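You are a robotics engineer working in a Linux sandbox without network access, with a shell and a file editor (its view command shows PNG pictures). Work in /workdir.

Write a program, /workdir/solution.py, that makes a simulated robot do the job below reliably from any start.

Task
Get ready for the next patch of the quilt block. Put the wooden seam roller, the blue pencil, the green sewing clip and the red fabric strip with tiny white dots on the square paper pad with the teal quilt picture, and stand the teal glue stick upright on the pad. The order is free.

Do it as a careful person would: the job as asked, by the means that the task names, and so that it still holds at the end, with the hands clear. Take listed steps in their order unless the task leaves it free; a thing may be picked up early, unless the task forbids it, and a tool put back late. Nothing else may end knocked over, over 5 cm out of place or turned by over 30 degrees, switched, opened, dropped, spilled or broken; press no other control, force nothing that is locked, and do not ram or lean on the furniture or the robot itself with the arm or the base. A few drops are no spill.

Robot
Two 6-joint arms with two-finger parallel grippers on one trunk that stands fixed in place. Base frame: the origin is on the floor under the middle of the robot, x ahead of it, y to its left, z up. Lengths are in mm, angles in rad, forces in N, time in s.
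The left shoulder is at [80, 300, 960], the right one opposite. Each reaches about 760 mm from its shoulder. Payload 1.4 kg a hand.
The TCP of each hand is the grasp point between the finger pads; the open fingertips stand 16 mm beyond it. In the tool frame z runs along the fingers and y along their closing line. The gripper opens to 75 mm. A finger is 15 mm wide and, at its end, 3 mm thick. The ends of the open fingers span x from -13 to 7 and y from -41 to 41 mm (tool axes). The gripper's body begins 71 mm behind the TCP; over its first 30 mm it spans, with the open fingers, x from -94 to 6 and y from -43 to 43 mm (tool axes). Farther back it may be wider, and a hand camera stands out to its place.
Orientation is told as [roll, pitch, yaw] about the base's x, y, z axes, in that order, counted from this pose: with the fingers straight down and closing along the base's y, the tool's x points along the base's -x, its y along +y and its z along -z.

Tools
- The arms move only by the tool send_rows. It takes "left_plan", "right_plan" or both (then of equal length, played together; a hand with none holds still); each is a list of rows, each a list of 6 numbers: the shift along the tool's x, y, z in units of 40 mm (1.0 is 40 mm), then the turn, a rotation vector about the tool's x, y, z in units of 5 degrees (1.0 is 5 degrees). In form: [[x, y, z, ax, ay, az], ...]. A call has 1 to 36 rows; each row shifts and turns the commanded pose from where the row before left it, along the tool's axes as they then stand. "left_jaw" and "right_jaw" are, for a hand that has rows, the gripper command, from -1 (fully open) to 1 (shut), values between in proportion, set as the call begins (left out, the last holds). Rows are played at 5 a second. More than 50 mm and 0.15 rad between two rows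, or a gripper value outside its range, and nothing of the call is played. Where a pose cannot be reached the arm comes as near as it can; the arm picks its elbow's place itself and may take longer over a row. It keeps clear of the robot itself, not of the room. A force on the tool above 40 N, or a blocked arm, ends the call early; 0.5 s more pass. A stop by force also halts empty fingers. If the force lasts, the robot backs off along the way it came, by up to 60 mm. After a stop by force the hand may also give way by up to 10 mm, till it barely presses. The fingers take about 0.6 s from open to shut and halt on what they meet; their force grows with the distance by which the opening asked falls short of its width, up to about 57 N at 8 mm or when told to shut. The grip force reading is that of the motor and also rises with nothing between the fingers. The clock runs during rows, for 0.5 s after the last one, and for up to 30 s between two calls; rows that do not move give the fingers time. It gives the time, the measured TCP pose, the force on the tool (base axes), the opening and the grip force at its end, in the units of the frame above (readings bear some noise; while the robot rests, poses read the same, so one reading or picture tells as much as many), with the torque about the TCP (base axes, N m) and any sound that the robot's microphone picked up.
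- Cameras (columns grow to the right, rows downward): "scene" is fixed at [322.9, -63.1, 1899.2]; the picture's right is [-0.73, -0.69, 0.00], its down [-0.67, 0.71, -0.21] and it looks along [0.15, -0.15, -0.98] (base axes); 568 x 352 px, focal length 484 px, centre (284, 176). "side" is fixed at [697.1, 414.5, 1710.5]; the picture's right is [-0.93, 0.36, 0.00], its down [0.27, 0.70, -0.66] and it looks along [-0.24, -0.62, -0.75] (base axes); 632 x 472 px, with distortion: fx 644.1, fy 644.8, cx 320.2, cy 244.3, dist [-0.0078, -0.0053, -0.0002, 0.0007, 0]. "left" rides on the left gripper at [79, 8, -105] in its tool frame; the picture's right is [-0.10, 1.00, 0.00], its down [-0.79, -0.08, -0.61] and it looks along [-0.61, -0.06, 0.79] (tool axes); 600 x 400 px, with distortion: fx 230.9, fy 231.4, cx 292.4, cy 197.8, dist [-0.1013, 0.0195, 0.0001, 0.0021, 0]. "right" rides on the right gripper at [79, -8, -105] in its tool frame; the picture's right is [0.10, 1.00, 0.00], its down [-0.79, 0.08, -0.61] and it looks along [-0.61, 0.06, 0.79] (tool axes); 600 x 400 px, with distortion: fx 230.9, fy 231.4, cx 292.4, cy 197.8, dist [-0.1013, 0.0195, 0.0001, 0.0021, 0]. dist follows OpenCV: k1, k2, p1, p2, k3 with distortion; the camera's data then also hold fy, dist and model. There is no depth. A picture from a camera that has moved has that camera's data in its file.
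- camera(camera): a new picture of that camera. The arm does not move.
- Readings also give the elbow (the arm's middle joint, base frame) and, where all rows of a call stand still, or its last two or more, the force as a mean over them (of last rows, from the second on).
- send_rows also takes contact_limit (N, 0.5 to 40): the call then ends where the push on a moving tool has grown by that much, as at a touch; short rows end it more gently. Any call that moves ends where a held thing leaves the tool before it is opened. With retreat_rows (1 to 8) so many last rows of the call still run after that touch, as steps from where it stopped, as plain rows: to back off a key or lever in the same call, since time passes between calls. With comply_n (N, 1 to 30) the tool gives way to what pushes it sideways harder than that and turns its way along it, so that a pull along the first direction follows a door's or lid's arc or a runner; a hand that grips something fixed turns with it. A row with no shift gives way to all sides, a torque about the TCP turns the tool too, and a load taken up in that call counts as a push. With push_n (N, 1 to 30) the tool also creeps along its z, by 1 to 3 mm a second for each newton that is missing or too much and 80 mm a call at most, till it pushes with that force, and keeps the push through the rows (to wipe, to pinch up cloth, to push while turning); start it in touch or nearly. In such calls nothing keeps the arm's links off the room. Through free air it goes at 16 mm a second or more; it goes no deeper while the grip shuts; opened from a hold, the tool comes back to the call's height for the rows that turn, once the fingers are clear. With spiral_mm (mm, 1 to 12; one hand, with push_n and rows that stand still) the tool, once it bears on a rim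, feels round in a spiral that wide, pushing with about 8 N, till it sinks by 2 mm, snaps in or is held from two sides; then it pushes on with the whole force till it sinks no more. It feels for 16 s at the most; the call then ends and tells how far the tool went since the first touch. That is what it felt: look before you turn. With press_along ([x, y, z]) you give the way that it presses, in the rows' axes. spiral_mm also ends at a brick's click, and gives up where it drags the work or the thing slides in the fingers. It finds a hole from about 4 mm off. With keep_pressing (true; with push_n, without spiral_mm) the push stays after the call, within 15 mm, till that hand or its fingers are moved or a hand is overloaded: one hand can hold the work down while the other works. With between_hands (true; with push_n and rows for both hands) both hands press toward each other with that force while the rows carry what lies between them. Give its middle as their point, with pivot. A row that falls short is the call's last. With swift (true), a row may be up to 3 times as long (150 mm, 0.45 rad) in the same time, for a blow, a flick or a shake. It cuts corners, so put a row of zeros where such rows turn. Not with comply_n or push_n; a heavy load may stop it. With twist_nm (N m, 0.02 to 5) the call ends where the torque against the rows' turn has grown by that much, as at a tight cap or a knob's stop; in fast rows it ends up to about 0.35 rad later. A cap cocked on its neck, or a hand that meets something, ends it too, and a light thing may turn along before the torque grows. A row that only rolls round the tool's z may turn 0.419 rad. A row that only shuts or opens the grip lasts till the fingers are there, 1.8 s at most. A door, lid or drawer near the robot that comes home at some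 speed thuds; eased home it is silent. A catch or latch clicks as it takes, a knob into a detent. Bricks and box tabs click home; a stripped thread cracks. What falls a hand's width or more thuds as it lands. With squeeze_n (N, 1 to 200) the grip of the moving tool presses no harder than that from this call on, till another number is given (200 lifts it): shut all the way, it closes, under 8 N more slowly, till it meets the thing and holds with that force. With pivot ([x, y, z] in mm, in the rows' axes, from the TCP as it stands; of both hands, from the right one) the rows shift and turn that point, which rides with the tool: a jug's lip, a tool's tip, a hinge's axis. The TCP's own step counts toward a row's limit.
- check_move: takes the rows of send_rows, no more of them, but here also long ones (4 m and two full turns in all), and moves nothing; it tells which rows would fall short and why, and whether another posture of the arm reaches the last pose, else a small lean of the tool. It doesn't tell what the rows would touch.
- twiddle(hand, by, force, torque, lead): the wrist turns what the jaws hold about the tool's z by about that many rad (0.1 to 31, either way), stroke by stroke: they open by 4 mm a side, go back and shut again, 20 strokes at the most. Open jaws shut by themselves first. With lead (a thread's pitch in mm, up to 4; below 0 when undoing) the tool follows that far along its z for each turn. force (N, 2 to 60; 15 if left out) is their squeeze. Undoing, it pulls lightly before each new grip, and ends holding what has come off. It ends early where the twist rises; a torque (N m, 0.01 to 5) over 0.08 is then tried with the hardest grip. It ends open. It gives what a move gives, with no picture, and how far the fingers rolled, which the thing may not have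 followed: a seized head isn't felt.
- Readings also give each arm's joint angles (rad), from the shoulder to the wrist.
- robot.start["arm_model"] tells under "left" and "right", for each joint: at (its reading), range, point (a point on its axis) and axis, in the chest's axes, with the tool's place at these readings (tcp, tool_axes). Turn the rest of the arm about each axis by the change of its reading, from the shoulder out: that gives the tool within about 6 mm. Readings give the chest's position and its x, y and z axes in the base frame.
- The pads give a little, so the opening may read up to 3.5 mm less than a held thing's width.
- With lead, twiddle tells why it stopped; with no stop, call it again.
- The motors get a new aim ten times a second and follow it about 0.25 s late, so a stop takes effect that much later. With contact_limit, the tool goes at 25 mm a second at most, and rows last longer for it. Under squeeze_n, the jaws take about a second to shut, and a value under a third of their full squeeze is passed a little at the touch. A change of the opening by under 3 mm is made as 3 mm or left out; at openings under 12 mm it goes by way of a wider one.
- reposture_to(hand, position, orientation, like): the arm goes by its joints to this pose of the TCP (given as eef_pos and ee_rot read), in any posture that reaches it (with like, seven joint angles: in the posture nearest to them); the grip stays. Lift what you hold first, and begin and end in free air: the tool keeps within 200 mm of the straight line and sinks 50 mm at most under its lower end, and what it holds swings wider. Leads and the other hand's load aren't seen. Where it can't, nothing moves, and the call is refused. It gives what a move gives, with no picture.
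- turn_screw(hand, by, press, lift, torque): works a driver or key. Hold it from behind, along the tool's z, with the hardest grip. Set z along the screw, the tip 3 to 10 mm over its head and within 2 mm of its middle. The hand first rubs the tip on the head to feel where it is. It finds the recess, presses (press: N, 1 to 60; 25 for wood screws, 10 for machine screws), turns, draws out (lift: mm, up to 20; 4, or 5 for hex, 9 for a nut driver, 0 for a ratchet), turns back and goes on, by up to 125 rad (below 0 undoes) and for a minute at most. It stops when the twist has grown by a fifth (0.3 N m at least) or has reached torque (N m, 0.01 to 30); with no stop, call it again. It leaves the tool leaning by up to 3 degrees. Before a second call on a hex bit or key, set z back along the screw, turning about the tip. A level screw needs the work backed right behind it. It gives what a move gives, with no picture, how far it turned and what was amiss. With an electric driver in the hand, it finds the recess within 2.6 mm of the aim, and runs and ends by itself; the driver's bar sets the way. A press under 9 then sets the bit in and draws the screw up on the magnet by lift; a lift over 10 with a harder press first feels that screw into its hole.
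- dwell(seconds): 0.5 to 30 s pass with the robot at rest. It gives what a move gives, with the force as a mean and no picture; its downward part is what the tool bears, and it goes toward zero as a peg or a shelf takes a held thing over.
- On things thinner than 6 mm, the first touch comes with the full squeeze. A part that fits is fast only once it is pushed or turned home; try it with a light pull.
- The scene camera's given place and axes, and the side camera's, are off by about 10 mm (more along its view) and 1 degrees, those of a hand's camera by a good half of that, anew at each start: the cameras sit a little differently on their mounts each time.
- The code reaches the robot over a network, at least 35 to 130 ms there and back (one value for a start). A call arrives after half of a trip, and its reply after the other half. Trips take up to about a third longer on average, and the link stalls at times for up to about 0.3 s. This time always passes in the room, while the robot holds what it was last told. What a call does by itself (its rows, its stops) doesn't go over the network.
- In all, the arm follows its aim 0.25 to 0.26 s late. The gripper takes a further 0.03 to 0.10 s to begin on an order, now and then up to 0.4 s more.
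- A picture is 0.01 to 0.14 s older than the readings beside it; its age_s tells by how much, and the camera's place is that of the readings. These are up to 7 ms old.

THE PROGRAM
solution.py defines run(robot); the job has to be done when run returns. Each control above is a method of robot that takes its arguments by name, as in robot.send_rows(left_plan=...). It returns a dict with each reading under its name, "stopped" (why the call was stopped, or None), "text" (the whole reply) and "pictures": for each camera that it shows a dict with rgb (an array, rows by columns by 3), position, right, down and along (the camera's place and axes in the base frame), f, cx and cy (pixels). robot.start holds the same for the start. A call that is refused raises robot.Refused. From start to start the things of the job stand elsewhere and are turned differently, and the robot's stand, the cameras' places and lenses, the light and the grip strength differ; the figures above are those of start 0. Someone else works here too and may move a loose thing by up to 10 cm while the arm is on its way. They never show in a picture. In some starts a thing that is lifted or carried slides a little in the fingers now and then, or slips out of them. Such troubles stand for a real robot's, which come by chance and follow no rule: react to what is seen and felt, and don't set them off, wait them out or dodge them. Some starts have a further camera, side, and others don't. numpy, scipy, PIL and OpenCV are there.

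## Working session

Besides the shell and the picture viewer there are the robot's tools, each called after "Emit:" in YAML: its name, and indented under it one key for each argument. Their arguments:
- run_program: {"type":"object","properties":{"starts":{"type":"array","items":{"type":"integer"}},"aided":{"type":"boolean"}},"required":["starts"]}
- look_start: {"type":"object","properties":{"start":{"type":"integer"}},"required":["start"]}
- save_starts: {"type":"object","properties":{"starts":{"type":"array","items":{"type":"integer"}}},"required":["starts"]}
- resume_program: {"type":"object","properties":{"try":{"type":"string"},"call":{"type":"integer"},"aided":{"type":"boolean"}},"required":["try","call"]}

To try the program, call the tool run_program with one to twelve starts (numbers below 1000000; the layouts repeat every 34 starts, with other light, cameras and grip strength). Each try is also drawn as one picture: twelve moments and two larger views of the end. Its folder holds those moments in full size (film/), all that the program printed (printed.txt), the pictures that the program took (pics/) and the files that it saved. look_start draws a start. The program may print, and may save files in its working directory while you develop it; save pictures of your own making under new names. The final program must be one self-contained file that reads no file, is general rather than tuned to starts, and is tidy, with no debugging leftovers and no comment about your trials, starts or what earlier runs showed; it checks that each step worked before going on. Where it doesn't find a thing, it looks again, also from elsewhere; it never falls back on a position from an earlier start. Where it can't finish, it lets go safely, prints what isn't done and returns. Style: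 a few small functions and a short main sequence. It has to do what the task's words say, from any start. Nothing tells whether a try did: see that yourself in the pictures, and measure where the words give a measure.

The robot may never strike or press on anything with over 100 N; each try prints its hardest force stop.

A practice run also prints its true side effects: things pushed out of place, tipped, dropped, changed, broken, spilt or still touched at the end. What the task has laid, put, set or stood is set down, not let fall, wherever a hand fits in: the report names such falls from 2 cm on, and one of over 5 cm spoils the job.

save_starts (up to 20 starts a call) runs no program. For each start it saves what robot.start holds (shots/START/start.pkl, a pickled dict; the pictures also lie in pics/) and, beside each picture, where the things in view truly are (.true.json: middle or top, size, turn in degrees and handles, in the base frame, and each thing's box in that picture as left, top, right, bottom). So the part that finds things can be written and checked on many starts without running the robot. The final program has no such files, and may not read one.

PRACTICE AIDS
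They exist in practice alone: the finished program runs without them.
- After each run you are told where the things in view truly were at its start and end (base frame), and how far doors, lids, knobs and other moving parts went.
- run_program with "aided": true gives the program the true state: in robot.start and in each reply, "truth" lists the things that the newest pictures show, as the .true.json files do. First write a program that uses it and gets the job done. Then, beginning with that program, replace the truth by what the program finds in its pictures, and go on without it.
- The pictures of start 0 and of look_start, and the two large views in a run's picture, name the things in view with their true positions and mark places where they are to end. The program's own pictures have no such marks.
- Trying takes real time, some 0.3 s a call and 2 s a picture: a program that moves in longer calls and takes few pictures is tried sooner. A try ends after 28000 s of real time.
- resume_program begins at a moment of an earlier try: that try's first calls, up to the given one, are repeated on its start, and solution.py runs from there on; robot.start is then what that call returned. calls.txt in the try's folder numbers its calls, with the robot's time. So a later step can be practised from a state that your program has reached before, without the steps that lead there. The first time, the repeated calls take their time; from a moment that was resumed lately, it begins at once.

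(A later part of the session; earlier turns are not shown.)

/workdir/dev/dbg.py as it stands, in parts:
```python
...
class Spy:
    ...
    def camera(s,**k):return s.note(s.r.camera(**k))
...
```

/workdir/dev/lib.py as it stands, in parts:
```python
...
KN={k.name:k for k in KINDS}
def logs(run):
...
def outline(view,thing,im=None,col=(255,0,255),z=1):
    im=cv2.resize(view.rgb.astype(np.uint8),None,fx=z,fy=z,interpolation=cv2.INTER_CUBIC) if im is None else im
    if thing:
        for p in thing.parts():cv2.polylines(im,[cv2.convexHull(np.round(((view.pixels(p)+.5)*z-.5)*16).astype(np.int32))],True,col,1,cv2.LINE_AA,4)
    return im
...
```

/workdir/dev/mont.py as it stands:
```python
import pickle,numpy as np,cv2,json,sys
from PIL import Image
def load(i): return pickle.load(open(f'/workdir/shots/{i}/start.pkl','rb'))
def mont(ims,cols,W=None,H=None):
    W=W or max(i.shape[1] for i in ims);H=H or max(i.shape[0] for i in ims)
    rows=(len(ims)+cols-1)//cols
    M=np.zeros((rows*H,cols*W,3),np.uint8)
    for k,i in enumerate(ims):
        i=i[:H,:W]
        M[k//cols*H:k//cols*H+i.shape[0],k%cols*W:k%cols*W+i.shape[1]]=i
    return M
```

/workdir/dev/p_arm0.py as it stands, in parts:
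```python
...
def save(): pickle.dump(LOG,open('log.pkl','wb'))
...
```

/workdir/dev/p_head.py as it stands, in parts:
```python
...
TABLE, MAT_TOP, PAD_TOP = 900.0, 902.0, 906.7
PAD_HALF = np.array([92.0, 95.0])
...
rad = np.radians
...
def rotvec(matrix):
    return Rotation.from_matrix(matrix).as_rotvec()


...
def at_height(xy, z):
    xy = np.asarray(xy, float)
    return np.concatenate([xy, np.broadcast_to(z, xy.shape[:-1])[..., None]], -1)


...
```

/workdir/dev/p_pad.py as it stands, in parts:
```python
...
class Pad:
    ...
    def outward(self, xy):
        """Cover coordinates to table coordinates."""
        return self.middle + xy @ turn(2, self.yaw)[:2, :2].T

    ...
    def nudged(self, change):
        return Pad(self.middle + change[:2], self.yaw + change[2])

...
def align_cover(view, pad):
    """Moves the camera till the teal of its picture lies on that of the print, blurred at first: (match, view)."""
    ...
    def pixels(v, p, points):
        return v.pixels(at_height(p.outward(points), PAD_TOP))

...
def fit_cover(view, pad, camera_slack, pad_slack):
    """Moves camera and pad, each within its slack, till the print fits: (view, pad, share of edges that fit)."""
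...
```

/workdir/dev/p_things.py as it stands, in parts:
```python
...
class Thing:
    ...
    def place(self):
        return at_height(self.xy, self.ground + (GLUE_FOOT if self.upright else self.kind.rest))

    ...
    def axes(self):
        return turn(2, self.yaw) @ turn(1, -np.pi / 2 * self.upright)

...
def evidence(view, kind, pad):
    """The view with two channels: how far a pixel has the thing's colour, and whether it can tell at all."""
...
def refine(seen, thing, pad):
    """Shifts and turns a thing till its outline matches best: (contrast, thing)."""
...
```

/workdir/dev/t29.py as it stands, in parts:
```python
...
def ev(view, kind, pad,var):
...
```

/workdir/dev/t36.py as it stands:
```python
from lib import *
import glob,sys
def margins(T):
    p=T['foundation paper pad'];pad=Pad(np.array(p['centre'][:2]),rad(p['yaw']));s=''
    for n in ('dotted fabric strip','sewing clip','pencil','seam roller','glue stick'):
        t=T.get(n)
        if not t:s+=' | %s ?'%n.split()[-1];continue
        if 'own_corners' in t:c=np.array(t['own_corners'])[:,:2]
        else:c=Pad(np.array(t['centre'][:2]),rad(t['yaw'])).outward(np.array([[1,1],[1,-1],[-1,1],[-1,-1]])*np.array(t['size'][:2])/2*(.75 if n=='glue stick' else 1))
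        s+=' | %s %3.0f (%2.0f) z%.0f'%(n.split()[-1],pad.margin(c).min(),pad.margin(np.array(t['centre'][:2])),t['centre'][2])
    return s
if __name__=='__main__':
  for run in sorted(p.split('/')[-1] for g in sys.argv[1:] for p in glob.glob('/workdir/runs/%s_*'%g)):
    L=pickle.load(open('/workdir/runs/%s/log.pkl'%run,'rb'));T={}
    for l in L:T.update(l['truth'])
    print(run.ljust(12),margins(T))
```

```bash
cd /workdir/dev; python3 t36.py 030; for r in 28 66; do echo == $r; grep -vE "find#.*[0-9]$|cal " ../runs/030_start$r/dbg.txt | cut -c1-150; done
```

```text
030_start130  | strip  13 (62) z909 | clip  28 (38) z911 | pencil   4 (30) z911 | roller   0 (42) z918 | stick  22 (35) z947
030_start164  | strip  28 (72) z910 | clip  27 (37) z911 | pencil  11 (36) z911 | roller   9 (35) z918 | stick  29 (42) z947
030_start28   | strip  23 (44) z915 | clip  44 (60) z911 | pencil   5 (20) z911 | roller  13 (66) z918 | stick  75 (85) z947
030_start62   | strip  12 (41) z915 | clip  18 (36) z911 | pencil   4 (86) z911 | roller  19 (43) z918 | stick  22 (35) z947
030_start66   | strip  15 (52) z914 | clip  14 (27) z911 | pencil  16 (85) z911 | roller  -4 (35) z918 | stick  23 (35) z947
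030_start97   | strip  19 (64) z909 | clip  26 (36) z911 | pencil  11 (85) z911 | roller   5 (36) z918 | stick  20 (33) z947
== 28
  13.6 pad [487.5  24.4] 90.1330381901826 True
  94.5 PLAN fabric strip right tilt 35 lean 0 skew 0 [ 567.3 -165.8] -> [456.   33.3] -180 m14
 115.5   settle lag -4.5 -> -8.3 off [ 0.4 -0.2 -1.8]
 117.6   touch err [5.8 1.6 2.4] lag [5.8 0.8 6.1] level 1.0 w 31.8
 120.2   pick w 0.0 44.7 None
 134.9 PLAN fabric strip right tilt 40 lean 0 skew 0 [ 573.5 -164.6] -> [438.   33.3] -105 m16
 153.1   settle lag 6.8 -> -2.0 off [-0.2  0.1 -4.1]
 156.5   touch err [ 0.4 -0.7  0.7] lag [ 1.2  0.2 18.4] level 0.1 w 50.0
 158.7   pick w 1.5 57.9 [ 1.8  0.  -0.6]
 171.1   carried True w 1.5 over [ 1.7 -3.5 30. ]
 171.1   carried TRUE [439.5  24.3] 85 {'top_z': 955.0, 'lies_open': 0.42} INHAND [-5.3 -1.2  6.8]
 173.9   settle lag 8.6 -> 8.1 off [-0.1  0.4 -0.5]
 175.5   touch err [1.3 1.6 0.8] lag [ 4.1 -0.9 12.9] level -0.2 w 1.5
 183.9   find#8 hand strip: [438.6  39.7]  -97 c0.43 m22 err [ 9.7 -0.1] 5 <<<<
 191.1 PLAN sewing clip right tilt 30 lean 0 skew 0 [ 392. -194.] -> [486.8  -5.7] 45 m46
 208.3   settle lag 3.8 -> 6.9 off [ 0.6 -0.6 -0.1]
 209.9   touch err [ 1.3 -0.2 -0.5] lag [ 1.9 -1.6 10.5] level -0.2 w 32.6
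 211.9   pick w 11.1 57.7 [-0.1  0.  -0.6]
 219.3   carried True w 11.1 over [ 0.  -0.9 26.5]
 219.3   carried TRUE [488.6  -8.6] 45 {'tilt': 0, 'foot_top_z': [931.0, 939.0]} INHAND [-0.2 -2.6 -2.2]
 222.0   settle lag 4.7 -> 4.9 off [ 1.  -0.3  0.2]
 223.6   touch err [1.4 0.2 2.2] lag [ 1.5 -0.7 11. ] level 0.1 w 11.1
 239.3 PLAN pencil right tilt 25 lean 9 skew 0 [ 446.1 -311.6] -> [488.5 -47.3] -180 m9
 253.1   settle lag 1.3 -> 2.2 off [-0.7 -0.4  1. ]
 254.9   touch err [-0.3 -0.7  2.1] lag [ 0.9 -0.5  8.3] level 8.3 w 28.1
 256.9   pick w 5.2 58.2 [ 1.6 -0.   1. ]
 266.3   carried True w 5.2 over [ 2.5 -2.2 25.5]
 266.3   carried TRUE [485.7 -52.6] 3 {'tilt': 28, 'foot_top_z': [929.0, 941.0]} INHAND [-5.3 -3.2 -1.2]
 271.0   settle lag 3.5 -> -7.5 off [-0.9  0.1 -4.3]
 273.8   touch err [1.5 1.3 1.2] lag [ 2.5 -0.7  6.8] level 8.6 w 5.2
 282.8   find#18 hand pencil: [527.  -39.8]    5 c0.84 m-29 err [41.3  9.1] -0 <<<<
 289.7   PAD now [ 1.7 -5. ] 6
 289.7 PAD MOVED [ 1.7 -5. ] 0.46924111740089913
 289.7 PLAN seam roller left tilt 35 lean 0 skew 0 [531.6 197.5] -> [517.1  33.5] -59 m13
 306.0   settle lag -4.7 -> -4.7 off [ 0.4 -0.2  0. ]
 307.6   touch err [1.  0.1 0.5] lag [-0.2  0.6 -0.2] level 0.1 w 50.0
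 309.8   pick w 26.6 57.6 [ 0.6 -0.   0.2]
 312.5    STOP stopped in row 7 (left hand): the held thing left the tool; the commanded pose is now the measured one ['stopped in row 7 (left hand): 
 312.5   carried False w 0.0 over [ 11.9 168.6  26. ]
 312.5   carried TRUE [532.5 193.1] -70 {'tilt': 3, 'foot_top_z': [896.0, 926.0]} INHAND [  9.6   0.6 -34.2]
 326.9 PLAN seam roller left tilt 35 lean -0 skew 0 [532.2 194.1] -> [517.1  33.5] -59 m13
 343.1   settle lag -6.4 -> -6.9 off [-1.1  0.1 -0.5]
 344.7   touch err [0.2 0.3 0.6] lag [-0.7 -0.2 -2.3] level 0.4 w 50.0
 346.7   pick w 26.6 57.5 [0.6 0.  1.5]
 349.2    STOP stopped in row 8 (left hand): the held thing left the tool; the commanded pose is now the measured one ['stopped in row 8 (left hand): 
 349.2   carried False w 0.0 over [  9.4 164.9  26. ]
 349.2   carried TRUE [525.2 188.3] -66 {'tilt': 3, 'foot_top_z': [896.0, 926.0]} INHAND [  9.   -3.7 -34.2]
 363.4 PLAN seam roller left tilt 35 lean -0 skew 0 [524.6 188.7] -> [517.   33.5] -59 m13
 375.7   find#31 hand roller: NONE true (array([518.3, 272.6]), np.float64(-82.0), 911.0, 3) <<<<
 375.7 PLAN seam roller left tilt 35 lean -0 skew 0 [522.8 190.1] -> [517.   33.5] -59 m13
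 380.1   grip cost 1000 [517.3 274.9]
 386.6 PLAN seam roller left tilt 40 lean 0 skew 8 [519.5 273.2] -> [517.   33.5] -59 m13
 403.5   settle lag 3.3 -> 4.4 off [ 0.6 -0.1  1.1]
 405.3   touch err [ 1.  -0.  -0.3] lag [ 0.6 -1.2  8.2] level 0.4 w 50.0
 407.5   pick w 27.0 57.9 [ 0.2 -0.  -0.6]
 415.7   carried True w 27.0 over [-2.7  3.4 28.1]
 415.7   carried TRUE [520.5  33.3] -66 {'tilt': 2, 'foot_top_z': [931.0, 957.0]} INHAND [ 6.2  3.6 -3.2]
 418.6   settle lag 5.7 -> 6.1 off [0.5 0.4 0.4]
 420.2   touch err [ 3.4 -3.4  1.9] lag [ 3.1 -1.3 12. ] level 0.2 w 27.0
 435.5 PLAN glue stick right tilt 65 lean 0 skew 30 [638. -22.] -> [485.2  24. ] 31 m74
 454.9   settle lag 7.6 -> -0.7 off [-0.3 -0.2 -4.1]
 457.1   pick w 22.9 58.2 [-3.9 -0.  -1.7]
 464.0   carried True w 22.9 over [ 5.3 -5.6 34.6]
 464.0   carried TRUE [484.5  11.4] -89 {'tilt': 2, 'foot_top_z': [942.0, 1023.0]} INHAND [-8.4 -2.9 -8.1]
 467.4   settle lag 0.2 -> 0.6 off [-0.8  0.7  0.4]
 469.9   touch err [-0.2  1.  -1.6] lag [ 4.2 -4.3  4.5] level 0.2 w 22.9
 478.5   find#42 hand stick: [534.7  20.6]  129 c0.68 m13 err [-1.2 55.2] 37 <<<<
 486.7   find#-1 scene stick: [513.   22.8]  129 c0.66 m35 err [-4.2 33.6] 37 <<<<
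 486.7 PLAN glue stick left tilt 45 lean 0 skew -24 [513.   22.8] -> [485.  42.] -89 m56
== 66
  13.4 pad [470.8 119.2] 90.66887000921743 True
  99.6 PLAN fabric strip right tilt 40 lean 0 skew 8 [570.5 -62.2] -> [502.8  74.6] -149 m9
 122.7   settle lag 6.7 -> 1.3 off [-0.4 -0.8 -3.1]
 125.8   touch err [10.7  3.2  0.3] lag [10.3  4.3 18.7] level 1.1 w 31.9
 128.3   pick w 0.0 39.5 None
 144.1 PLAN fabric strip right tilt 45 lean -0 skew 8 [578.5 -62.2] -> [502.7  79. ] -149 m14
 161.9   settle lag 7.5 -> 8.1 off [0.6 0.3 0.6]
 164.1   touch err [ 0.8  0.5 -0.9] lag [ 0.8  2.  19.2] level -0.3 w 50.2
 166.2   pick w 1.7 50.6 [ 2.  -0.  -3.1]
 173.9   carried True w 1.7 over [ 1.4 -3.3 27.1]
 173.9   carried TRUE [504.5  75. ] 41 {'top_z': 951.0, 'lies_open': 0.49} INHAND [ 0.2 -0.8  5.7]
 178.8   settle lag -0.2 -> -10.2 off [-0.8  0.2 -3.1]
 181.5   touch err [2.4 2.9 2.3] lag [3.4 1.  3.3] level 0.1 w 1.7
 198.2 PLAN sewing clip left tilt 40 lean 9 skew 0 [531.3 -10.8] -> [431.4  56. ] 16 m19
 216.5   settle lag 7.0 -> 5.9 off [ 0.1 -0.1 -1.1]
 218.0   touch err [ 1.  -0.4  5.2] lag [ 2.   0.7 15.1] level 6.9 w 31.9
 220.0   pick w 11.0 51.2 [ 6.3 -0.   1.9]
 230.0   carried True w 10.7 over [ 1.   0.3 33.2]
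 230.0   carried TRUE [432.4  55.4] 22 {'tilt': 5, 'foot_top_z': [940.0, 949.0]} INHAND [-0.1 -0.7  1.1]
 234.7   settle lag 4.9 -> 0.7 off [-0.3  0.1  1.4]
 237.6   touch err [ 2.9 -0.4 -0.6] lag [ 3.7 -0.9  8.5] level 6.3 w 10.7
 252.5 PLAN pencil right tilt 40 lean 9 skew 16 [ 560.6 -180.9] -> [471.  128.4] -164 m12
 262.2   find#15 hand pencil: [ 558.8 -188.8]  107 c0.89 m-300 err [ 9.6 -4.2] 0 <<<<
 266.5   find#16 hand pencil: [ 556.9 -189.3]  106 c0.88 m-301 err [ 9.6 -6.2] -1 <<<<
 269.5   settle lag 0.1 -> 0.2 off [0.3 0.9 0.1]
 271.1   touch err [-0.1  0.3  0.9] lag [-0.6  0.6  5.1] level 6.5 w 27.8
 273.0   pick w 0.0 39.2 None
 281.5   find#17 hand pencil: [ 563.5 -189.6]  114 c0.88 m-298 err [ 9.6 -3.8] -0 <<<<
 288.2 PLAN pencil right tilt 40 lean 9 skew 16 [ 563.1 -178.9] -> [466.6 114.9] -149 m15
 297.7   find#19 hand pencil: [ 563.2 -188.7]  114 c0.89 m-296 err [ 8.6 -3.6] 1 <<<<
 302.1   find#20 hand pencil: [ 561.8 -190.4]  114 c0.90 m-298 err [ 9.6 -5.6] -0 <<<<
 307.2   settle lag 0.3 -> -6.5 off [ 0.3 -0.  -2.3]
 309.9   touch err [ 0.4 -0.1  1.2] lag [-0.6  1.6  4. ] level 7.1 w 27.8
 311.9   pick w 5.2 51.5 [ 3.5 -0.   0.8]
 323.2   carried True w 5.2 over [ 1.2 -1.4 32.5]
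 323.2   carried TRUE [465.7 110.2] 35 {'tilt': 94, 'foot_top_z': [936.0, 945.0]} INHAND [-3.5 -1.8 -2.2]
 327.8   settle lag 7.1 -> 5.7 off [-0.4  0.4 -1.1]
 329.4   touch err [1.1 1.4 2.1] lag [ 2.5  0.7 11.8] level 6.9 w 5.2
 346.4 PLAN seam roller left tilt 25 lean -0 skew 0 [471.  390.7] -> [466.  173.4] -164 m9
 360.9   settle lag 5.0 -> -0.2 off [ 0.7 -0.  -1.7]
 363.6   touch err [-0.9 -0.1  0.6] lag [ 0.2 -1.1  8.8] level 0.2 w 49.9
 365.6   pick w 27.0 50.8 [ 0.1 -0.   0.7]
 371.2    STOP stopped in row 12 (left hand): the held thing left the tool; the commanded pose is now the measured one ['stopped in row 12 (left hand)
 371.2   carried False w 0.0 over [ 12.3 144.7  21.7]
 371.2   carried TRUE [481.4 332.8] -124 {'tilt': 3, 'foot_top_z': [896.0, 926.0]} INHAND [ 13.5   6.  -29.9]
 383.5 PLAN seam roller left tilt 25 lean 0 skew 0 [481.8 333.9] -> [475.  173.6] -164 m9
 399.0   settle lag 6.3 -> 1.4 off [-0.8  0.5 -1.2]
 401.7   touch err [0.3 0.6 0.5] lag [ 0.4 -0.7 10.1] level -0.0 w 49.9
 403.7   pick w 27.0 50.8 [ 2.   0.  -0.2]
 410.8   carried True w 27.0 over [-1.3  2.1 28. ]
 410.8   carried TRUE [475.5 176.2] -163 {'tilt': 4, 'foot_top_z': [929.0, 961.0]} INHAND [ 1.9  0.  -2.2]
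 413.4   settle lag 5.0 -> 4.8 off [-0.2 -0.5 -0.2]
 414.9   touch err [ 0.2 -0.2  0.8] lag [0.6 1.2 9.6] level -0.0 w 27.0
 428.7 PLAN glue stick left tilt 55 lean 0 skew -20 [643.  81.] -> [413.  109.4] -59 m23
 439.4   grip cost 1000 [648.  79.]
 439.4 PLAN glue stick left tilt 60 lean 0 skew -30 [648.  79.] -> [413.  109.4] -14 m23
 439.4   grip cost 12 [648.  79.]
 441.3   grip cost 12 [650.  80.]
 444.1   grip cost 12 [649.  80.]
 450.1   settle lag 8.1 -> 8.7 off [-1.3  0.5 -3.2]
 452.2   pick w 22.6 50.8 [-3.2  0.  -0.7]
 460.8   carried True w 22.6 over [ 2.1  0.1 43.4]
 460.8   carried TRUE [409.7 112.5] -74 {'tilt': 1, 'foot_top_z': [951.0, 1031.0]} INHAND [-5.9  1.5 -9.1]
 463.9   settle lag 2.1 -> 2.8 off [ 0.4 -0.1  0.7]
 465.5   touch err [ 2.9 -1.5 -0.6] lag [ 2.3 -0.2  6.2] level -0.2 w 22.6
```

```bash
cd /workdir/dev; export OMP_NUM_THREADS=1; tail -n 8 ../runs/030_start28/dbg.txt | cut -c1-170; cat > t41.py <<'P'
from lib import *
L=logs('030_start28');ims=[]
for i in [18]+[j for j in range(42,len(L)) if L[j].get('kind')=='glue stick']:
    l=L[i];im=outline(l['view'],l['got']);outline(l['view'],l['last'],im,(255,255,0))
    xy,y,t=l['true']
    cv2.circle(im,tuple(np.round(l['view'].pixels(np.r_[xy,t['centre'][2]])).astype(int)),3,(0,255,0),1)
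    pad=l['pad'];cv2.polylines(im,[np.round(l['view'].pixels(at_height(pad.outward(PAD_HALF*np.array([[1,1],[1,-1],[-1,-1],[-1,1]])),PAD_TOP))).astype(np.int32)],True,(255,0,0))
    k=KN[l['kind']];ev=evidence(l['view'],k,pad);s,r=refine(ev,l['last'],pad);print(i,s,r.xy,r.upright,l['last'].xy,xy)
    ims+=[cv2.resize(im[:230,120:480],None,fx=1.7,fy=1.7),cv2.resize((np.dstack([ev.rgb[...,0],ev.rgb[...,0],1-ev.rgb[...,1]])*255).astype(np.uint8)[:230,120:480],None,fx=1.7,fy=1.7)]
Image.fromarray(mont(ims[:6],2)).save('z.png')
P
python3 t41.py
```

```text
 467.4   settle lag 0.2 -> 0.6 off [-0.8  0.7  0.4]
 469.9   touch err [-0.2  1.  -1.6] lag [ 4.2 -4.3  4.5] level 0.2 w 22.9
 478.5   find#42 hand stick: [534.7  20.6]  129 c0.68 m13 err [-1.2 55.2] 37 <<<<
 486.7   find#-1 scene stick: [513.   22.8]  129 c0.66 m35 err [-4.2 33.6] 37 <<<<
 486.7 PLAN glue stick left tilt 45 lean 0 skew -24 [513.   22.8] -> [485.  42.] -89 m56
 496.9   find#44 hand stick: [476.  18.]    0 up c0.88 m68 err [-0.8 -3.5] 0
 511.0   find#46 hand stick: [476.  17.]    0 up c0.87 m68 err [ 0.2 -3.5] 0
 523.9   find#48 hand stick: [477.  16.]    0 up c0.87 m69 err [ 1.3 -2.6] 0
18 0.8426369428634644 [526.78 -39.8 ] False [488.54 -47.28] [486.68 -52.61]
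42 0.0 [494.91  38.97] True [485.2   23.95] [479.52  17.37]
44 0.26526302099227905 [493.53  38.85] False [512.99  22.79] [479.52  17.37]
46 0.8741377592086792 [476.  17.] True [478.  18.] [479.52  17.37]
48 0.8743062019348145 [477.  16.] True [478.  18.] [479.52  17.37]
```

View /workdir/dev/z.png

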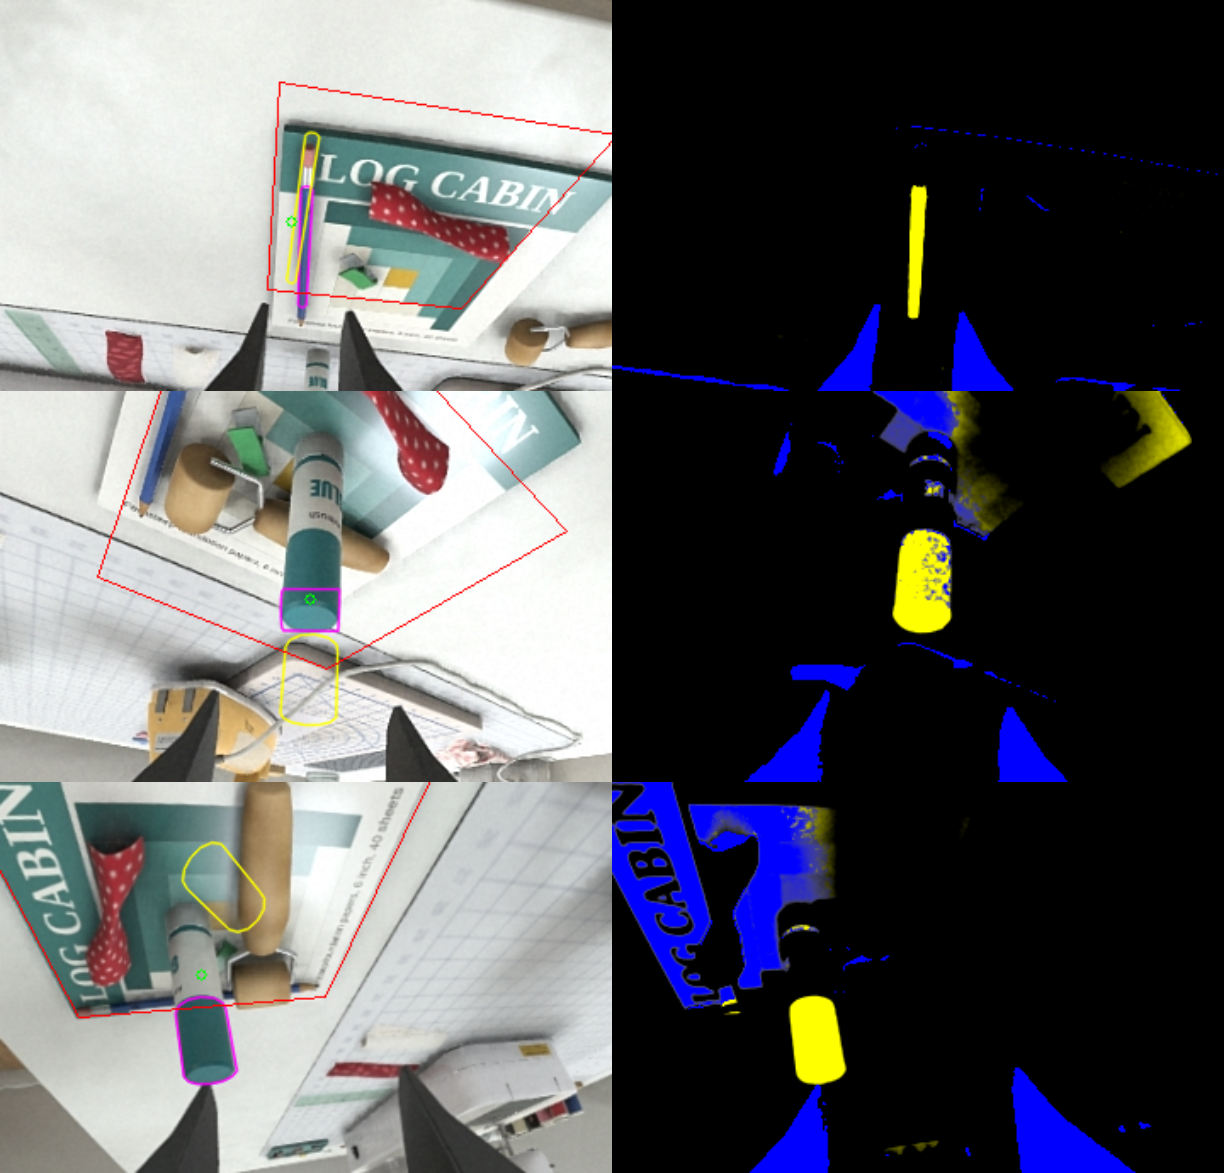

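```bash
cd /workdir/dev; export OMP_NUM_THREADS=1; ls ../runs/030_start28/ ../runs/030_start28/pics | head -30;  ls ../runs/030_start28/pics | wc -l; grep -E " (27[5-9]|28[0-3]|47[0-9])\.[0-9] s" ../runs/030_start28/calls.txt; head -c 900 ../runs/030_start28/pics/$(ls ../runs/030_start28/pics | grep right.json | tail -1)
```

```text
../runs/030_start28/:
calls.txt
dbg.txt
film
film.png
log.pkl
pics
printed.txt
solution.py

../runs/030_start28/pics:
000_left.json
000_left.png
000_right.json
000_right.png
000_scene.json
000_scene.png
000_side.json
000_side.png
007_scene.json
007_scene.png
010_left.json
010_left.png
012_left.json
012_left.png
015_left.json
015_left.png
017_left.json
017_left.png
020_left.json
146
125 275.8 s send_rows
126 278.6 s send_rows
127 280.8 s send_rows
128 282.8 s send_rows
129 282.9 s camera
222 471.9 s send_rows
223 474.7 s send_rows
224 475.9 s send_rows
225 478.5 s send_rows
226 478.6 s camera
{"position": [385.3, -76.1, 1075.4], "right": [-0.5386, 0.8415, -0.0415], "down": [0.3373, 0.2605, 0.9047], "along": [0.7721, 0.4732, -0.4241], "f": 230.9, "cx": 292.4, "cy": 197.8, "fy": 231.4, "dist": [-0.1013, 0.0195, 0.0001, 0.0021, 0], "model": "radial", "age_s": 0.025}
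```

```bash
cd /workdir/dev; export OMP_NUM_THREADS=1; cat > t42.py <<'P'
from lib import *
import glob,os
def check(run,verbose=True):
    L=logs(run);out=[]
    calls={}
    for l in open(f'/workdir/runs/{run}/calls.txt'):
        p=l.split()
        if len(p)>3 and p[3]=='camera':calls[int(p[0])]=float(p[1])
    for i,l in enumerate(L):
        if l['tag']!='find' or l['scene']:continue
        c=min(calls,key=lambda c:abs(calls[c]-l['t']))
        f=[f for f in glob.glob(f'/workdir/runs/{run}/pics/%03d_*.json'%c) if 'true' not in f]
        if not f:continue
        j=json.load(open(f[0]));ax=np.array([j['right'],j['down'],j['along']]).T
        d=np.degrees(rotvec(l['view'].axes.T@ax));out.append((i,c,os.path.basename(f[0])[4],d,np.array(j['position'])-l['view'].place,j['age_s']))
    return out
for o in check(sys.argv[1]):print(*o)
P
python3 t42.py 030_start28
```

```text
13 103 s [ 13.17 -76.67 159.87] [-167.36 -312.17 1078.08] 0.07
16 110 r [  7.54 121.97 -58.63] [  21.59 -105.09   -3.38] 0.03
18 129 r [ -4.47  38.62 -16.26] [129.86 -67.91 -14.52] 0.025
```

```bash
cd /workdir/runs/030_start28; ls pics | grep json | tr '\n' ' '; grep camera calls.txt | awk '{printf "%s:%s ",$1,$2}'; head -3 calls.txt
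```

```text
000_left.json 000_right.json 000_scene.json 000_side.json 007_scene.json 010_left.json 012_left.json 015_left.json 017_left.json 020_left.json 023_left.json 026_scene.json 029_right.json 031_right.json 034_right.json 037_right.json 040_right.json 042_right.json 045_scene.json 046_scene.json 049_right.json 052_right.json 067_right.json 070_scene.json 073_right.json 076_right.json 090_right.json 091_scene.json 100_right.json 103_scene.json 106_right.json 110_right.json 119_right.json 120_scene.json 129_right.json 131_scene.json 133_right.json 136_right.json 144_right.json 146_scene.json 158_right.json 160_scene.json 163_left.json 166_left.json 173_left.json 178_left.json 181_scene.json 184_left.json 187_left.json 194_left.json 199_left.json 202_scene.json 204_left.json 207_left.json 210_left.json 213_scene.json 216_left.json 219_left.json 227_left.json 228_scene.json 236_left.json 238_scene.json 241_right.json 243_right.json 252_right.json 253_scene.json 262_right.json 264_scene.json 267_left.json 269_scene.json 271_left.json 273_scene.json 275_left.json 5:13.7 7:19.7 9:24.0 11:31.4 13:34.8 15:41.1 17:46.6 19:54.8 21:61.4 23:65.7 25:73.1 27:79.4 29:84.7 31:87.8 33:94.6 34:94.7 36:104.7 39:108.7 51:128.6 53:135.0 55:143.7 58:147.8 69:171.2 70:171.3 78:184.0 80:191.2 83:200.7 86:204.2 94:219.4 95:219.5 103:231.9 105:239.4 107:245.7 110:250.0 117:266.4 118:266.5 129:282.9 131:289.8 134:299.2 137:303.1 143:312.8 148:320.4 150:327.0 153:336.3 156:340.2 162:349.3 167:357.0 169:363.5 171:371.8 174:375.7 177:380.1 179:386.7 182:396.3 185:400.5 192:415.8 193:415.9 201:428.8 203:435.6 206:446.7 208:448.4 216:464.1 217:464.2 226:478.6 228:486.8 231:497.0 233:504.6 235:511.1 237:517.4 239:524.0 1 3.2 s send_rows
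2 6.8 s send_rows
3 10.0 s send_rows
```

```bash
cd /workdir/dev; export OMP_NUM_THREADS=1; cat > t42.py <<'P'
from lib import *
import glob,os
def check(run,verbose=True):
    L=logs(run);out=[]
    calls=[float(l.split()[1]) for l in open(f'/workdir/runs/{run}/calls.txt') if 'camera' in l]
    pics=sorted(f for f in glob.glob(f'/workdir/runs/{run}/pics/*.json') if 'true' not in f and '/000_' not in f)
    assert len(calls)==len(pics),(len(calls),len(pics))
    for i,l in enumerate(L):
        if l['tag']!='find' or l['scene']:continue
        c=np.argmin(abs(np.array(calls)-l['t']));f=pics[c]
        j=json.load(open(f));ax=np.array([j['right'],j['down'],j['along']]).T
        d=np.degrees(rotvec(l['view'].axes.T@ax));out.append((i,l['t'],os.path.basename(f)[4],d,np.array(j['position'])-l['view'].place,j['age_s']))
    return out
if __name__=='__main__':
  for o in check(sys.argv[1]):print(*o)
P
python3 t42.py 030_start28
```

```text
1 104.6 r [ 4.15 -2.45  0.37] [37.55 -3.64  4.3 ] 0.034
2 108.6 r [ 4.13 -2.26  0.37] [35.71 -3.49  3.49] 0.046
3 128.6 r [ 4.02 -2.42  0.24] [37.6 -3.9  4.2] 0.021
5 143.6 r [ 4.1  -2.41  0.41] [37.33 -3.51  4.41] 0.038
6 147.6 r [ 4.22 -2.06  0.45] [34.28 -3.51  2.19] 0.034
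8 183.9 r [ 3.68 -0.31  5.5 ] [22.8  -8.55  4.16] 0.05
10 200.6 r [1.97 0.24 6.6 ] [20.2  -3.46  2.1 ] 0.029
11 204.2 r [2.2  0.15 6.5 ] [18.54 -5.14  3.12] 0.03
13 231.7 r [ 4.75 -1.21  3.39] [28.14 -4.77  4.18] 0.025
15 245.6 r [ 0.5  -3.59 -1.69] [ 41.15 -13.34   0.5 ] 0.036
16 249.9 r [ 1.94 -3.66 -1.13] [39.39 -9.49  1.42] 0.05
18 282.8 r [ 3.57 -2.93 -0.11] [38.46 -5.81  4.78] 0.05
20 299.1 l [-0.46 -1.77 -1.56] [29.68 -1.17  2.41] 0.028
21 303.1 l [-0.26 -1.72 -1.57] [30.17 -0.15  2.49] 0.024
23 320.4 l [-0.38 -1.72 -1.53] [29.39 -1.44  2.53] 0.035
25 336.2 l [-0.38 -1.72 -1.5 ] [29.18 -1.05  2.8 ] 0.048
26 340.1 l [-0.27 -1.62 -1.52] [30.2  -0.15  2.2 ] 0.027
28 356.9 l [-0.45 -1.73 -1.69] [29.02 -1.54  2.6 ] 0.023
30 371.7 l [-0.28 -1.78 -1.49] [29.13 -1.03  2.59] 0.021
31 375.7 l [-0.2  -1.77 -1.53] [30.33  0.64  2.19] 0.033
32 380.1 l [-0.28 -1.79 -1.51] [29.6  -0.78  2.91] 0.051
34 396.3 l [-0.77 -1.53 -1.46] [29.07 -2.6   2.31] 0.025
35 400.4 l [-0.82 -1.37 -1.52] [29.93 -1.74  1.47] 0.038
37 428.7 l [ 0.57 -1.97 -1.29] [30.58  2.2   3.37] 0.033
39 446.6 r [ 4.75 -1.44  2.89] [28.3  -3.21  0.18] 0.046
40 448.4 r [ 4.75 -1.77  3.  ] [27.37 -3.55 -2.61] 0.036
42 478.5 r [ 4.84 -1.81  1.91] [30.98 -5.31  5.25] 0.025
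44 496.9 l [ 0.15 -1.78 -1.42] [31.68  0.9   2.92] 0.025
46 511.0 l [ 1.41 -1.75 -0.59] [26.89  3.85  4.43] 0.047
48 523.9 l [ 1.48 -1.69 -0.53] [27.    3.37  4.17] 0.025
```

```bash
cd /workdir/dev; export OMP_NUM_THREADS=1; cat > t43.py <<'P'
from lib import *
import glob
def devs(run,only=None):
    L=logs(run);out=[]
    for i,l in enumerate(L):
        if l['tag']!='find' or l['scene'] or (only and i not in only):continue
        v,pad=l['view'],l['pad'];px=v.pixels(np.r_[pad.middle,PAD_TOP])
        if not(60<px[0]<540 and 10<px[1]<230):continue
        best=(0,None)
        for a in (-10,-5,0,5,10):
            s,w=align_cover(v.nudged(np.r_[0,0,0,rad(a)*v.axes[:,0]]),pad)
            if s>best[0]:best=s,w
        s,w=best
        if not w:continue
        w,_,share=fit_cover(w,pad,(15,rad(3)),(0,0))
        if share<.25:continue
        P=np.r_[pad.middle,PAD_TOP]
        # where the pad's middle is seen, by the believed pose
        d=(P-w.place)@w.axes;d=v.axes@d;hit=v.place+d*(PAD_TOP-v.place[2])/d[2]
        pitch=np.degrees(np.arcsin(v.axes[2,2]))
        print(run,i,l['kind'][:6],'s%.2f sh%.2f'%(s,share),'pitch %.0f'%pitch,'rot',np.degrees(rotvec(v.axes.T@w.axes)),'pos',w.place-v.place,'pad off',(hit-P)[:2],flush=True)
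for r in sys.argv[1:]:devs(r)
P
python3 t43.py 030_start28 028_start62
```

```text
030_start28 8 fabric s0.42 sh0.40 pitch -21 rot [-1.46  4.4   1.29] pos [ 21.74  -2.91 -11.24] pad off [1.28 3.11]
030_start28 10 sewing s0.49 sh0.25 pitch -21 rot [-31.45   9.33  -6.28] pos [ 129.85 -221.11 -174.73] pad off [-54.55 -77.3 ]
030_start28 13 sewing s0.34 sh0.30 pitch -18 rot [-0.55  6.86  3.74] pos [ 29.13  -5.75 -19.71] pad off [6.41 1.16]
030_start28 23 seam r s0.29 sh0.26 pitch -19 rot [ 17.65 -11.84   4.14] pos [ 67.57 -75.26  84.46] pad off [  6.54 -30.86]
030_start28 31 seam r s0.34 sh0.39 pitch -17 rot [ 21.18 -21.5    8.78] pos [260.69  25.3  218.32] pad off [-52.14  42.34]
028_start62 6 sewing s0.65 sh0.75 pitch -21 rot [-1.53 -0.13  0.24] pos [  5.3   12.08 -18.91] pad off [1.22 1.67]
028_start62 7 sewing s0.88 sh0.26 pitch -18 rot [ 9.18 11.13  0.49] pos [ 74.55 -79.78 108.89] pad off [-15.4  -12.99]
028_start62 17 seam r s0.68 sh0.25 pitch -27 rot [  9.13 -11.53  -0.83] pos [ 73.27 -14.67  32.01] pad off [-13.86  -9.79]
028_start62 27 pencil s0.65 sh0.27 pitch -23 rot [11.96 16.17 -0.76] pos [ -76.72 -268.77  149.2 ] pad off [35.18 36.48]
```

```bash
cd /workdir; cat > solution.py <<'P'
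import numpy as np
from PIL import Image
def run(robot):
    ims=[]
    for i in range(4):
        r=robot.camera(camera='right');p=r['pictures']['right'];ims.append(np.asarray(p['rgb'],np.uint8));print(r.get('time_s'),p['position'],p['along'],p['age_s'])
        r=robot.dwell(seconds=0.5 if i<2 else 3);print(r['right_eef_pos'],r['right_ee_rot'],r['right_joint angles'])
    Image.fromarray(np.vstack([np.hstack(ims[:2]),np.hstack(ims[2:])])).save('four.png')
P
```

```text
(no output)
```

Emit:
resume_program:
  try: "030_start28"
  call: 225

```text
start 28: the program ran to its end; ended at 488 s after 8 calls; force stops 0; side effects: none; picture: runs/031_start28/film.png
truly, at the start (base frame, mm): dotted fabric strip middle [589.0, -176.0, 902.0], its own corners [[540.0, -152.0, 900.0], [546.0, -188.0, 900.0], [638.0, -198.0, 900.0], [632.0, -161.0, 900.0]], 100% lying open; foundation paper pad middle [508.0, 15.0, 903.0], turned 90.0 degrees; seam roller middle [549.0, 197.0, 911.0], turned -69.0 degrees; pencil middle [467.0, -321.0, 904.0], turned -65.0 degrees; glue stick middle [660.0, -30.0, 942.0], turned -90.0 degrees; green clip jaw middle [413.0, -204.0, 908.0], turned to -0.0 degrees (shut 0.0, open 36.0); seam roller wheel middle [571.0, 139.0, 915.0], turned to 9.5 degrees (shut 0.0, open 360.0); iron cord middle [669.0, 465.0, 921.0]; seam allowance ruler middle [723.0, -345.0, 904.0], turned -4.0 degrees; dark striped fabric strip middle [733.0, -251.0, 903.0], its own corners [[666.0, -217.0, 903.0], [665.0, -254.0, 903.0], [800.0, -282.0, 904.0], [801.0, -245.0, 904.0]], 100% lying open; dark leafy fabric strip middle [734.0, -256.0, 905.0], its own corners [[668.0, -221.0, 904.0], [666.0, -257.0, 903.0], [800.0, -288.0, 903.0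], [802.0, -252.0, 905.0]], 100% lying open; pale dotted fabric strip middle [733.0, -167.0, 903.0], its own corners [[680.0, -133.0, 903.0], [678.0, -170.0, 903.0], [787.0, -198.0, 903.0], [788.0, -161.0, 903.0]], 100% lying open
truly, at the end (base frame, mm): dotted fabric strip middle [459.0, 14.0, 915.0], its own corners [[439.0, -33.0, 908.0], [464.0, -26.0, 907.0], [480.0, 61.0, 912.0], [456.0, 55.0, 907.0]], 60% lying open; foundation paper pad middle [510.0, 10.0, 903.0], turned 91.0 degrees; seam roller middle [539.0, 26.0, 918.0], turned -84.0 degrees; pencil middle [507.0, -62.0, 911.0], turned 5.0 degrees; sewing clip middle [514.0, -22.0, 911.0], turned 45.0 degrees; glue stick middle [500.0, 8.0, 947.0], turned -88.0 degrees; glue stick cap middle [500.0, 8.0, 987.0], turned -88.0 degrees; green clip jaw middle [515.0, -21.0, 915.0], turned to -0.0 degrees (shut 0.0, open 36.0); seam roller wheel middle [545.0, -36.0, 922.0], turned to -205.5 degrees (shut 0.0, open 360.0); pale dotted fabric strip middle [733.0, -167.0, 903.0], its own corners [[680.0, -133.0, 903.0], [678.0, -170.0, 903.0], [787.0, -198.0, 903.0], [788.0, -161.0, 903.0]], 100% lying open; pale flowered fabric strip middle [735.0, -171.0, 904.0], its own corners [[678.0, -144.0, 904.0], [681.0, -181.0, 903.0], [792.0, -195.0, 903.0], [789.0, -158.0, 903.0]], 100% lying open; plain fabric strip middle [736.0, -175.0, 905.0], its own corners [[678.0, -151.0, 907.0], [682.0, -186.0, 903.0], [794.0, -198.0, 903.0], [790.0, -161.0, 904.0]], 100% lying open; iron heat dial middle [814.0, 63.0, 1073.0], turned to 0.0 degrees (shut 0.0, open 210.0); dark striped fabric strip middle [733.0, -251.0, 903.0], its own corners [[666.0, -217.0, 903.0], [665.0, -254.0, 903.0], [800.0, -282.0, 904.0],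 [801.0, -245.0, 904.0]], 100% lying open; dark leafy fabric strip middle [734.0, -256.0, 905.0], its own corners [[668.0, -221.0, 904.0], [666.0, -257.0, 903.0], [800.0, -288.0, 903.0], [802.0, -252.0, 905.0]], 100% lying open; steam iron middle [891.0, 160.0, 997.0], turned 52.0 degrees
truly, parts that move: green clip jaw turns from 0 (shut) to 36 (open) degrees: -0 at the start, -0 to -0 on the way, -0 at the end; seam roller wheel turns from 0 (shut) to 360 (open) degrees: 9.5 at the start, -221.1 to 73.7 on the way, -205.5 at the end; iron heat dial turns from 0 (shut) to 210 (open) degrees: 0 at the start, 0 to 0 on the way, 0 at the end; iron steam button slides from 0 (shut) to 4 (open) mm: -0 at the start, -0 to -0 on the way, -0 at the end; thread tension dial turns from -90 (shut) to 90 (open) degrees: -0 at the start, -0 to -0 on the way, -0 at the end; bobbin cover slides from 0 (shut) to 45 (open) mm: 0 at the start, 0 to 0 on the way, 0 at the end; presser foot lever turns from 0 (shut) to 50 (open) degrees: 49.4 at the start, 49.4 to 49.4 on the way, 49.4 at the end; presser foot slides from 0 (shut) to 9 (open) mm: 8.9 at the start, 8.9 to 8.9 on the way, 8.9 at the end
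None [ 385.3  -75.9 1075.4] [ 0.772   0.4731 -0.4245] 0.025
[488.0, -12.8, 1020.6] [0.007, -0.49, 0.478] [0.599, 0.866, 0.0, 0.44, 1.349, 1.62, 0.105]
None [ 386.6  -75.  1075.7] [ 0.7765  0.476  -0.4131] 0.053
[487.9, -12.9, 1020.3] [0.007, -0.488, 0.478] [0.599, 0.866, 0.0, 0.44, 1.349, 1.62, 0.105]
None [ 386.6  -75.  1075.7] [ 0.7766  0.476  -0.4129] 0.048
[487.9, -13.1, 1020.5] [0.007, -0.488, 0.478] [0.597, 0.864, 0.0, 0.442, 1.349, 1.62, 0.105]
None [ 386.6  -75.2 1075.9] [ 0.7767  0.4758 -0.4128] 0.029
[487.9, -13.2, 1020.6] [0.007, -0.488, 0.478] [0.597, 0.864, 0.0, 0.442, 1.349, 1.62, 0.105]
```

View /workdir/runs/031_start28/four.png

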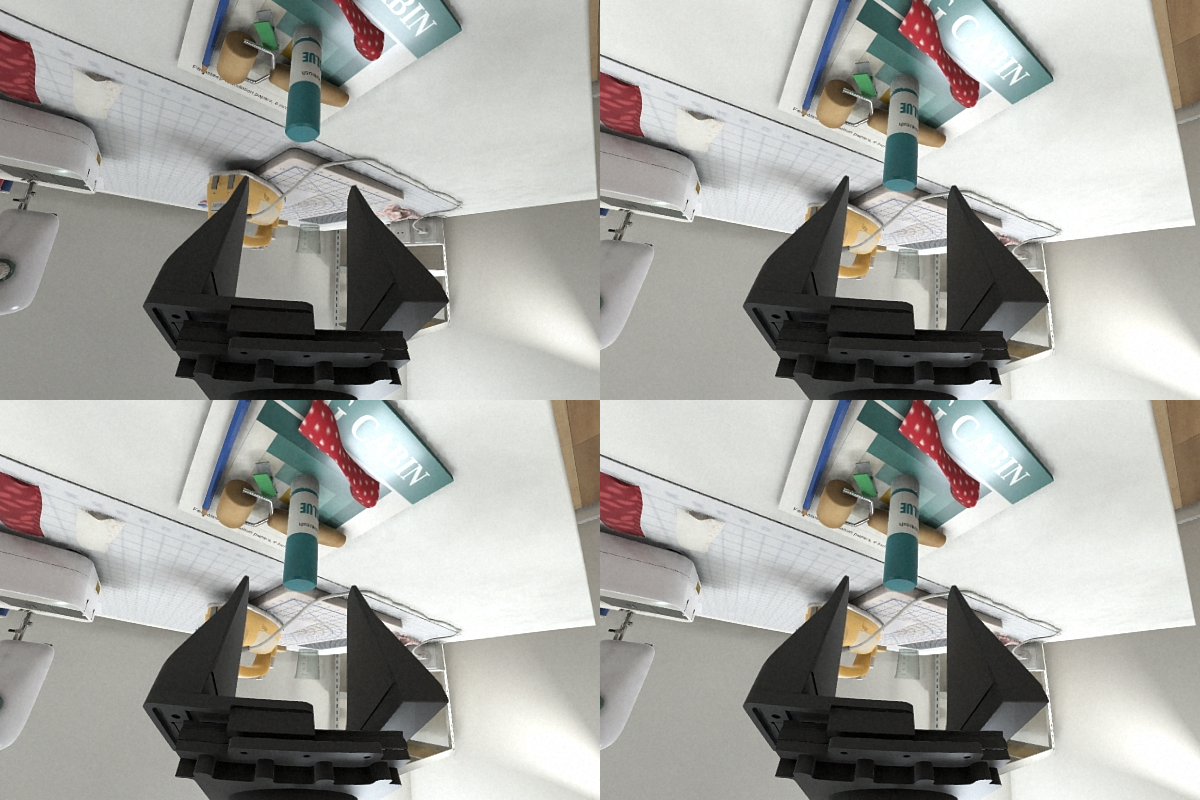

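```bash
cd /workdir; cat > solution.py <<'P'
import numpy as np,cv2
def run(robot):
    ims=[];T=[]
    for i in range(14):
        r=robot.camera(camera='right');p=r['pictures']['right'];ims.append(np.asarray(p['rgb'],np.float32).mean(-1));T.append((p['position'],p['along'],p['age_s']))
        if i==12:robot.dwell(seconds=2)
    ref=ims[-1][70:130,250:350]
    for im,t in zip(ims,T):
        _,s,_,loc=cv2.minMaxLoc(cv2.matchTemplate(im,ref,cv2.TM_CCOEFF_NORMED));print(loc[0]-250,loc[1]-70,'%.2f'%s,t)
P
```

```text
(no output)
```

Emit:
resume_program:
  try: "030_start28"
  call: 225

```text
start 28: the program ran to its end; ended at 483 s after 15 calls; force stops 0; side effects: none; picture: runs/032_start28/film.png
truly, at the start (base frame, mm): dotted fabric strip middle [589.0, -176.0, 902.0], its own corners [[540.0, -152.0, 900.0], [546.0, -188.0, 900.0], [638.0, -198.0, 900.0], [632.0, -161.0, 900.0]], 100% lying open; foundation paper pad middle [508.0, 15.0, 903.0], turned 90.0 degrees; seam roller middle [549.0, 197.0, 911.0], turned -69.0 degrees; pencil middle [467.0, -321.0, 904.0], turned -65.0 degrees; glue stick middle [660.0, -30.0, 942.0], turned -90.0 degrees; green clip jaw middle [413.0, -204.0, 908.0], turned to -0.0 degrees (shut 0.0, open 36.0); seam roller wheel middle [571.0, 139.0, 915.0], turned to 9.5 degrees (shut 0.0, open 360.0); iron cord middle [669.0, 465.0, 921.0]; seam allowance ruler middle [723.0, -345.0, 904.0], turned -4.0 degrees; dark striped fabric strip middle [733.0, -251.0, 903.0], its own corners [[666.0, -217.0, 903.0], [665.0, -254.0, 903.0], [800.0, -282.0, 904.0], [801.0, -245.0, 904.0]], 100% lying open; dark leafy fabric strip middle [734.0, -256.0, 905.0], its own corners [[668.0, -221.0, 904.0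], [666.0, -257.0, 903.0], [800.0, -288.0, 903.0], [802.0, -252.0, 905.0]], 100% lying open; pale dotted fabric strip middle [733.0, -167.0, 903.0], its own corners [[680.0, -133.0, 903.0], [678.0, -170.0, 903.0], [787.0, -198.0, 903.0], [788.0, -161.0, 903.0]], 100% lying open
truly, at the end (base frame, mm): dotted fabric strip middle [459.0, 14.0, 915.0], its own corners [[439.0, -33.0, 908.0], [464.0, -26.0, 907.0], [480.0, 61.0, 912.0], [456.0, 55.0, 907.0]], 60% lying open; foundation paper pad middle [510.0, 10.0, 903.0], turned 91.0 degrees; seam roller middle [539.0, 26.0, 918.0], turned -84.0 degrees; pencil middle [507.0, -62.0, 911.0], turned 5.0 degrees; sewing clip middle [514.0, -22.0, 911.0], turned 45.0 degrees; glue stick middle [500.0, 8.0, 947.0], turned -88.0 degrees; glue stick cap middle [500.0, 8.0, 987.0], turned -88.0 degrees; green clip jaw middle [515.0, -21.0, 915.0], turned to -0.0 degrees (shut 0.0, open 36.0); seam roller wheel middle [545.0, -36.0, 922.0], turned to -205.5 degrees (shut 0.0, open 360.0); pale dotted fabric strip middle [733.0, -167.0, 903.0], its own corners [[680.0, -133.0, 903.0], [678.0, -170.0, 903.0], [787.0, -198.0, 903.0], [788.0, -161.0, 903.0]], 100% lying open; pale flowered fabric strip middle [735.0, -171.0, 904.0], its own corners [[678.0, -144.0, 904.0], [681.0, -181.0, 903.0], [792.0, -195.0, 903.0], [789.0, -158.0, 903.0]], 100% lying open; plain fabric strip middle [736.0, -175.0, 905.0], its own corners [[678.0, -151.0, 907.0], [682.0, -186.0, 903.0], [794.0, -198.0, 903.0], [790.0, -161.0, 904.0]], 100% lying open; iron heat dial middle [814.0, 63.0, 1073.0], turned to 0.0 degrees (shut 0.0, open 210.0); dark striped fabric strip middle [733.0, -251.0, 903.0], its own corners [[666.0, -217.0, 903.0],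 [665.0, -254.0, 903.0], [800.0, -282.0, 904.0], [801.0, -245.0, 904.0]], 100% lying open; dark leafy fabric strip middle [734.0, -256.0, 905.0], its own corners [[668.0, -221.0, 904.0], [666.0, -257.0, 903.0], [800.0, -288.0, 903.0], [802.0, -252.0, 905.0]], 100% lying open; steam iron middle [891.0, 160.0, 997.0], turned 52.0 degrees
truly, parts that move: green clip jaw turns from 0 (shut) to 36 (open) degrees: -0 at the start, -0 to -0 on the way, -0 at the end; seam roller wheel turns from 0 (shut) to 360 (open) degrees: 9.5 at the start, -205.5 to 9.5 on the way, -205.5 at the end; iron heat dial turns from 0 (shut) to 210 (open) degrees: 0 at the start, 0 to 0 on the way, 0 at the end
2 -47 0.78 (array([ 385.3,  -75.9, 1075.4]), array([ 0.772 ,  0.4731, -0.4245]), 0.025)
2 -47 0.78 (array([ 386. ,  -75.4, 1076.4]), array([ 0.7754,  0.4757, -0.4151]), 0.036)
2 -45 0.78 (array([ 386.4,  -75. , 1076.9]), array([ 0.7777,  0.4768, -0.4097]), 0.026)
2 -42 0.79 (array([ 386.7,  -75. , 1077.1]), array([ 0.7785,  0.4774, -0.4075]), 0.036)
1 -37 0.81 (array([ 386.7,  -74.9, 1077.1]), array([ 0.7786,  0.4775, -0.4071]), 0.037)
1 -32 0.83 (array([ 386.8,  -74.9, 1077.1]), array([ 0.7787,  0.4775, -0.407 ]), 0.027)
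1 -28 0.85 (array([ 386.8,  -74.9, 1077. ]), array([ 0.7787,  0.4775, -0.4071]), 0.051)
1 -21 0.88 (array([ 386.8,  -74.9, 1077.1]), array([ 0.7788,  0.4775, -0.4068]), 0.028)
1 -16 0.91 (array([ 386.8,  -74.9, 1077.1]), array([ 0.7789,  0.4776, -0.4064]), 0.028)
0 -13 0.91 (array([ 386.8,  -74.9, 1077.1]), array([ 0.7789,  0.4776, -0.4066]), 0.052)
0 -6 0.97 (array([ 386.8,  -74.9, 1077.1]), array([ 0.7789,  0.4776, -0.4064]), 0.029)
0 -1 0.97 (array([ 386.7,  -75.2, 1075.9]), array([ 0.7769,  0.4764, -0.4116]), 0.03)
0 0 0.99 (array([ 386.6,  -75.2, 1075.7]), array([ 0.7765,  0.4761, -0.4128]), 0.053)
0 0 1.00 (array([ 386.6,  -75.3, 1075.8]), array([ 0.7766,  0.476 , -0.4125]), 0.044)
```

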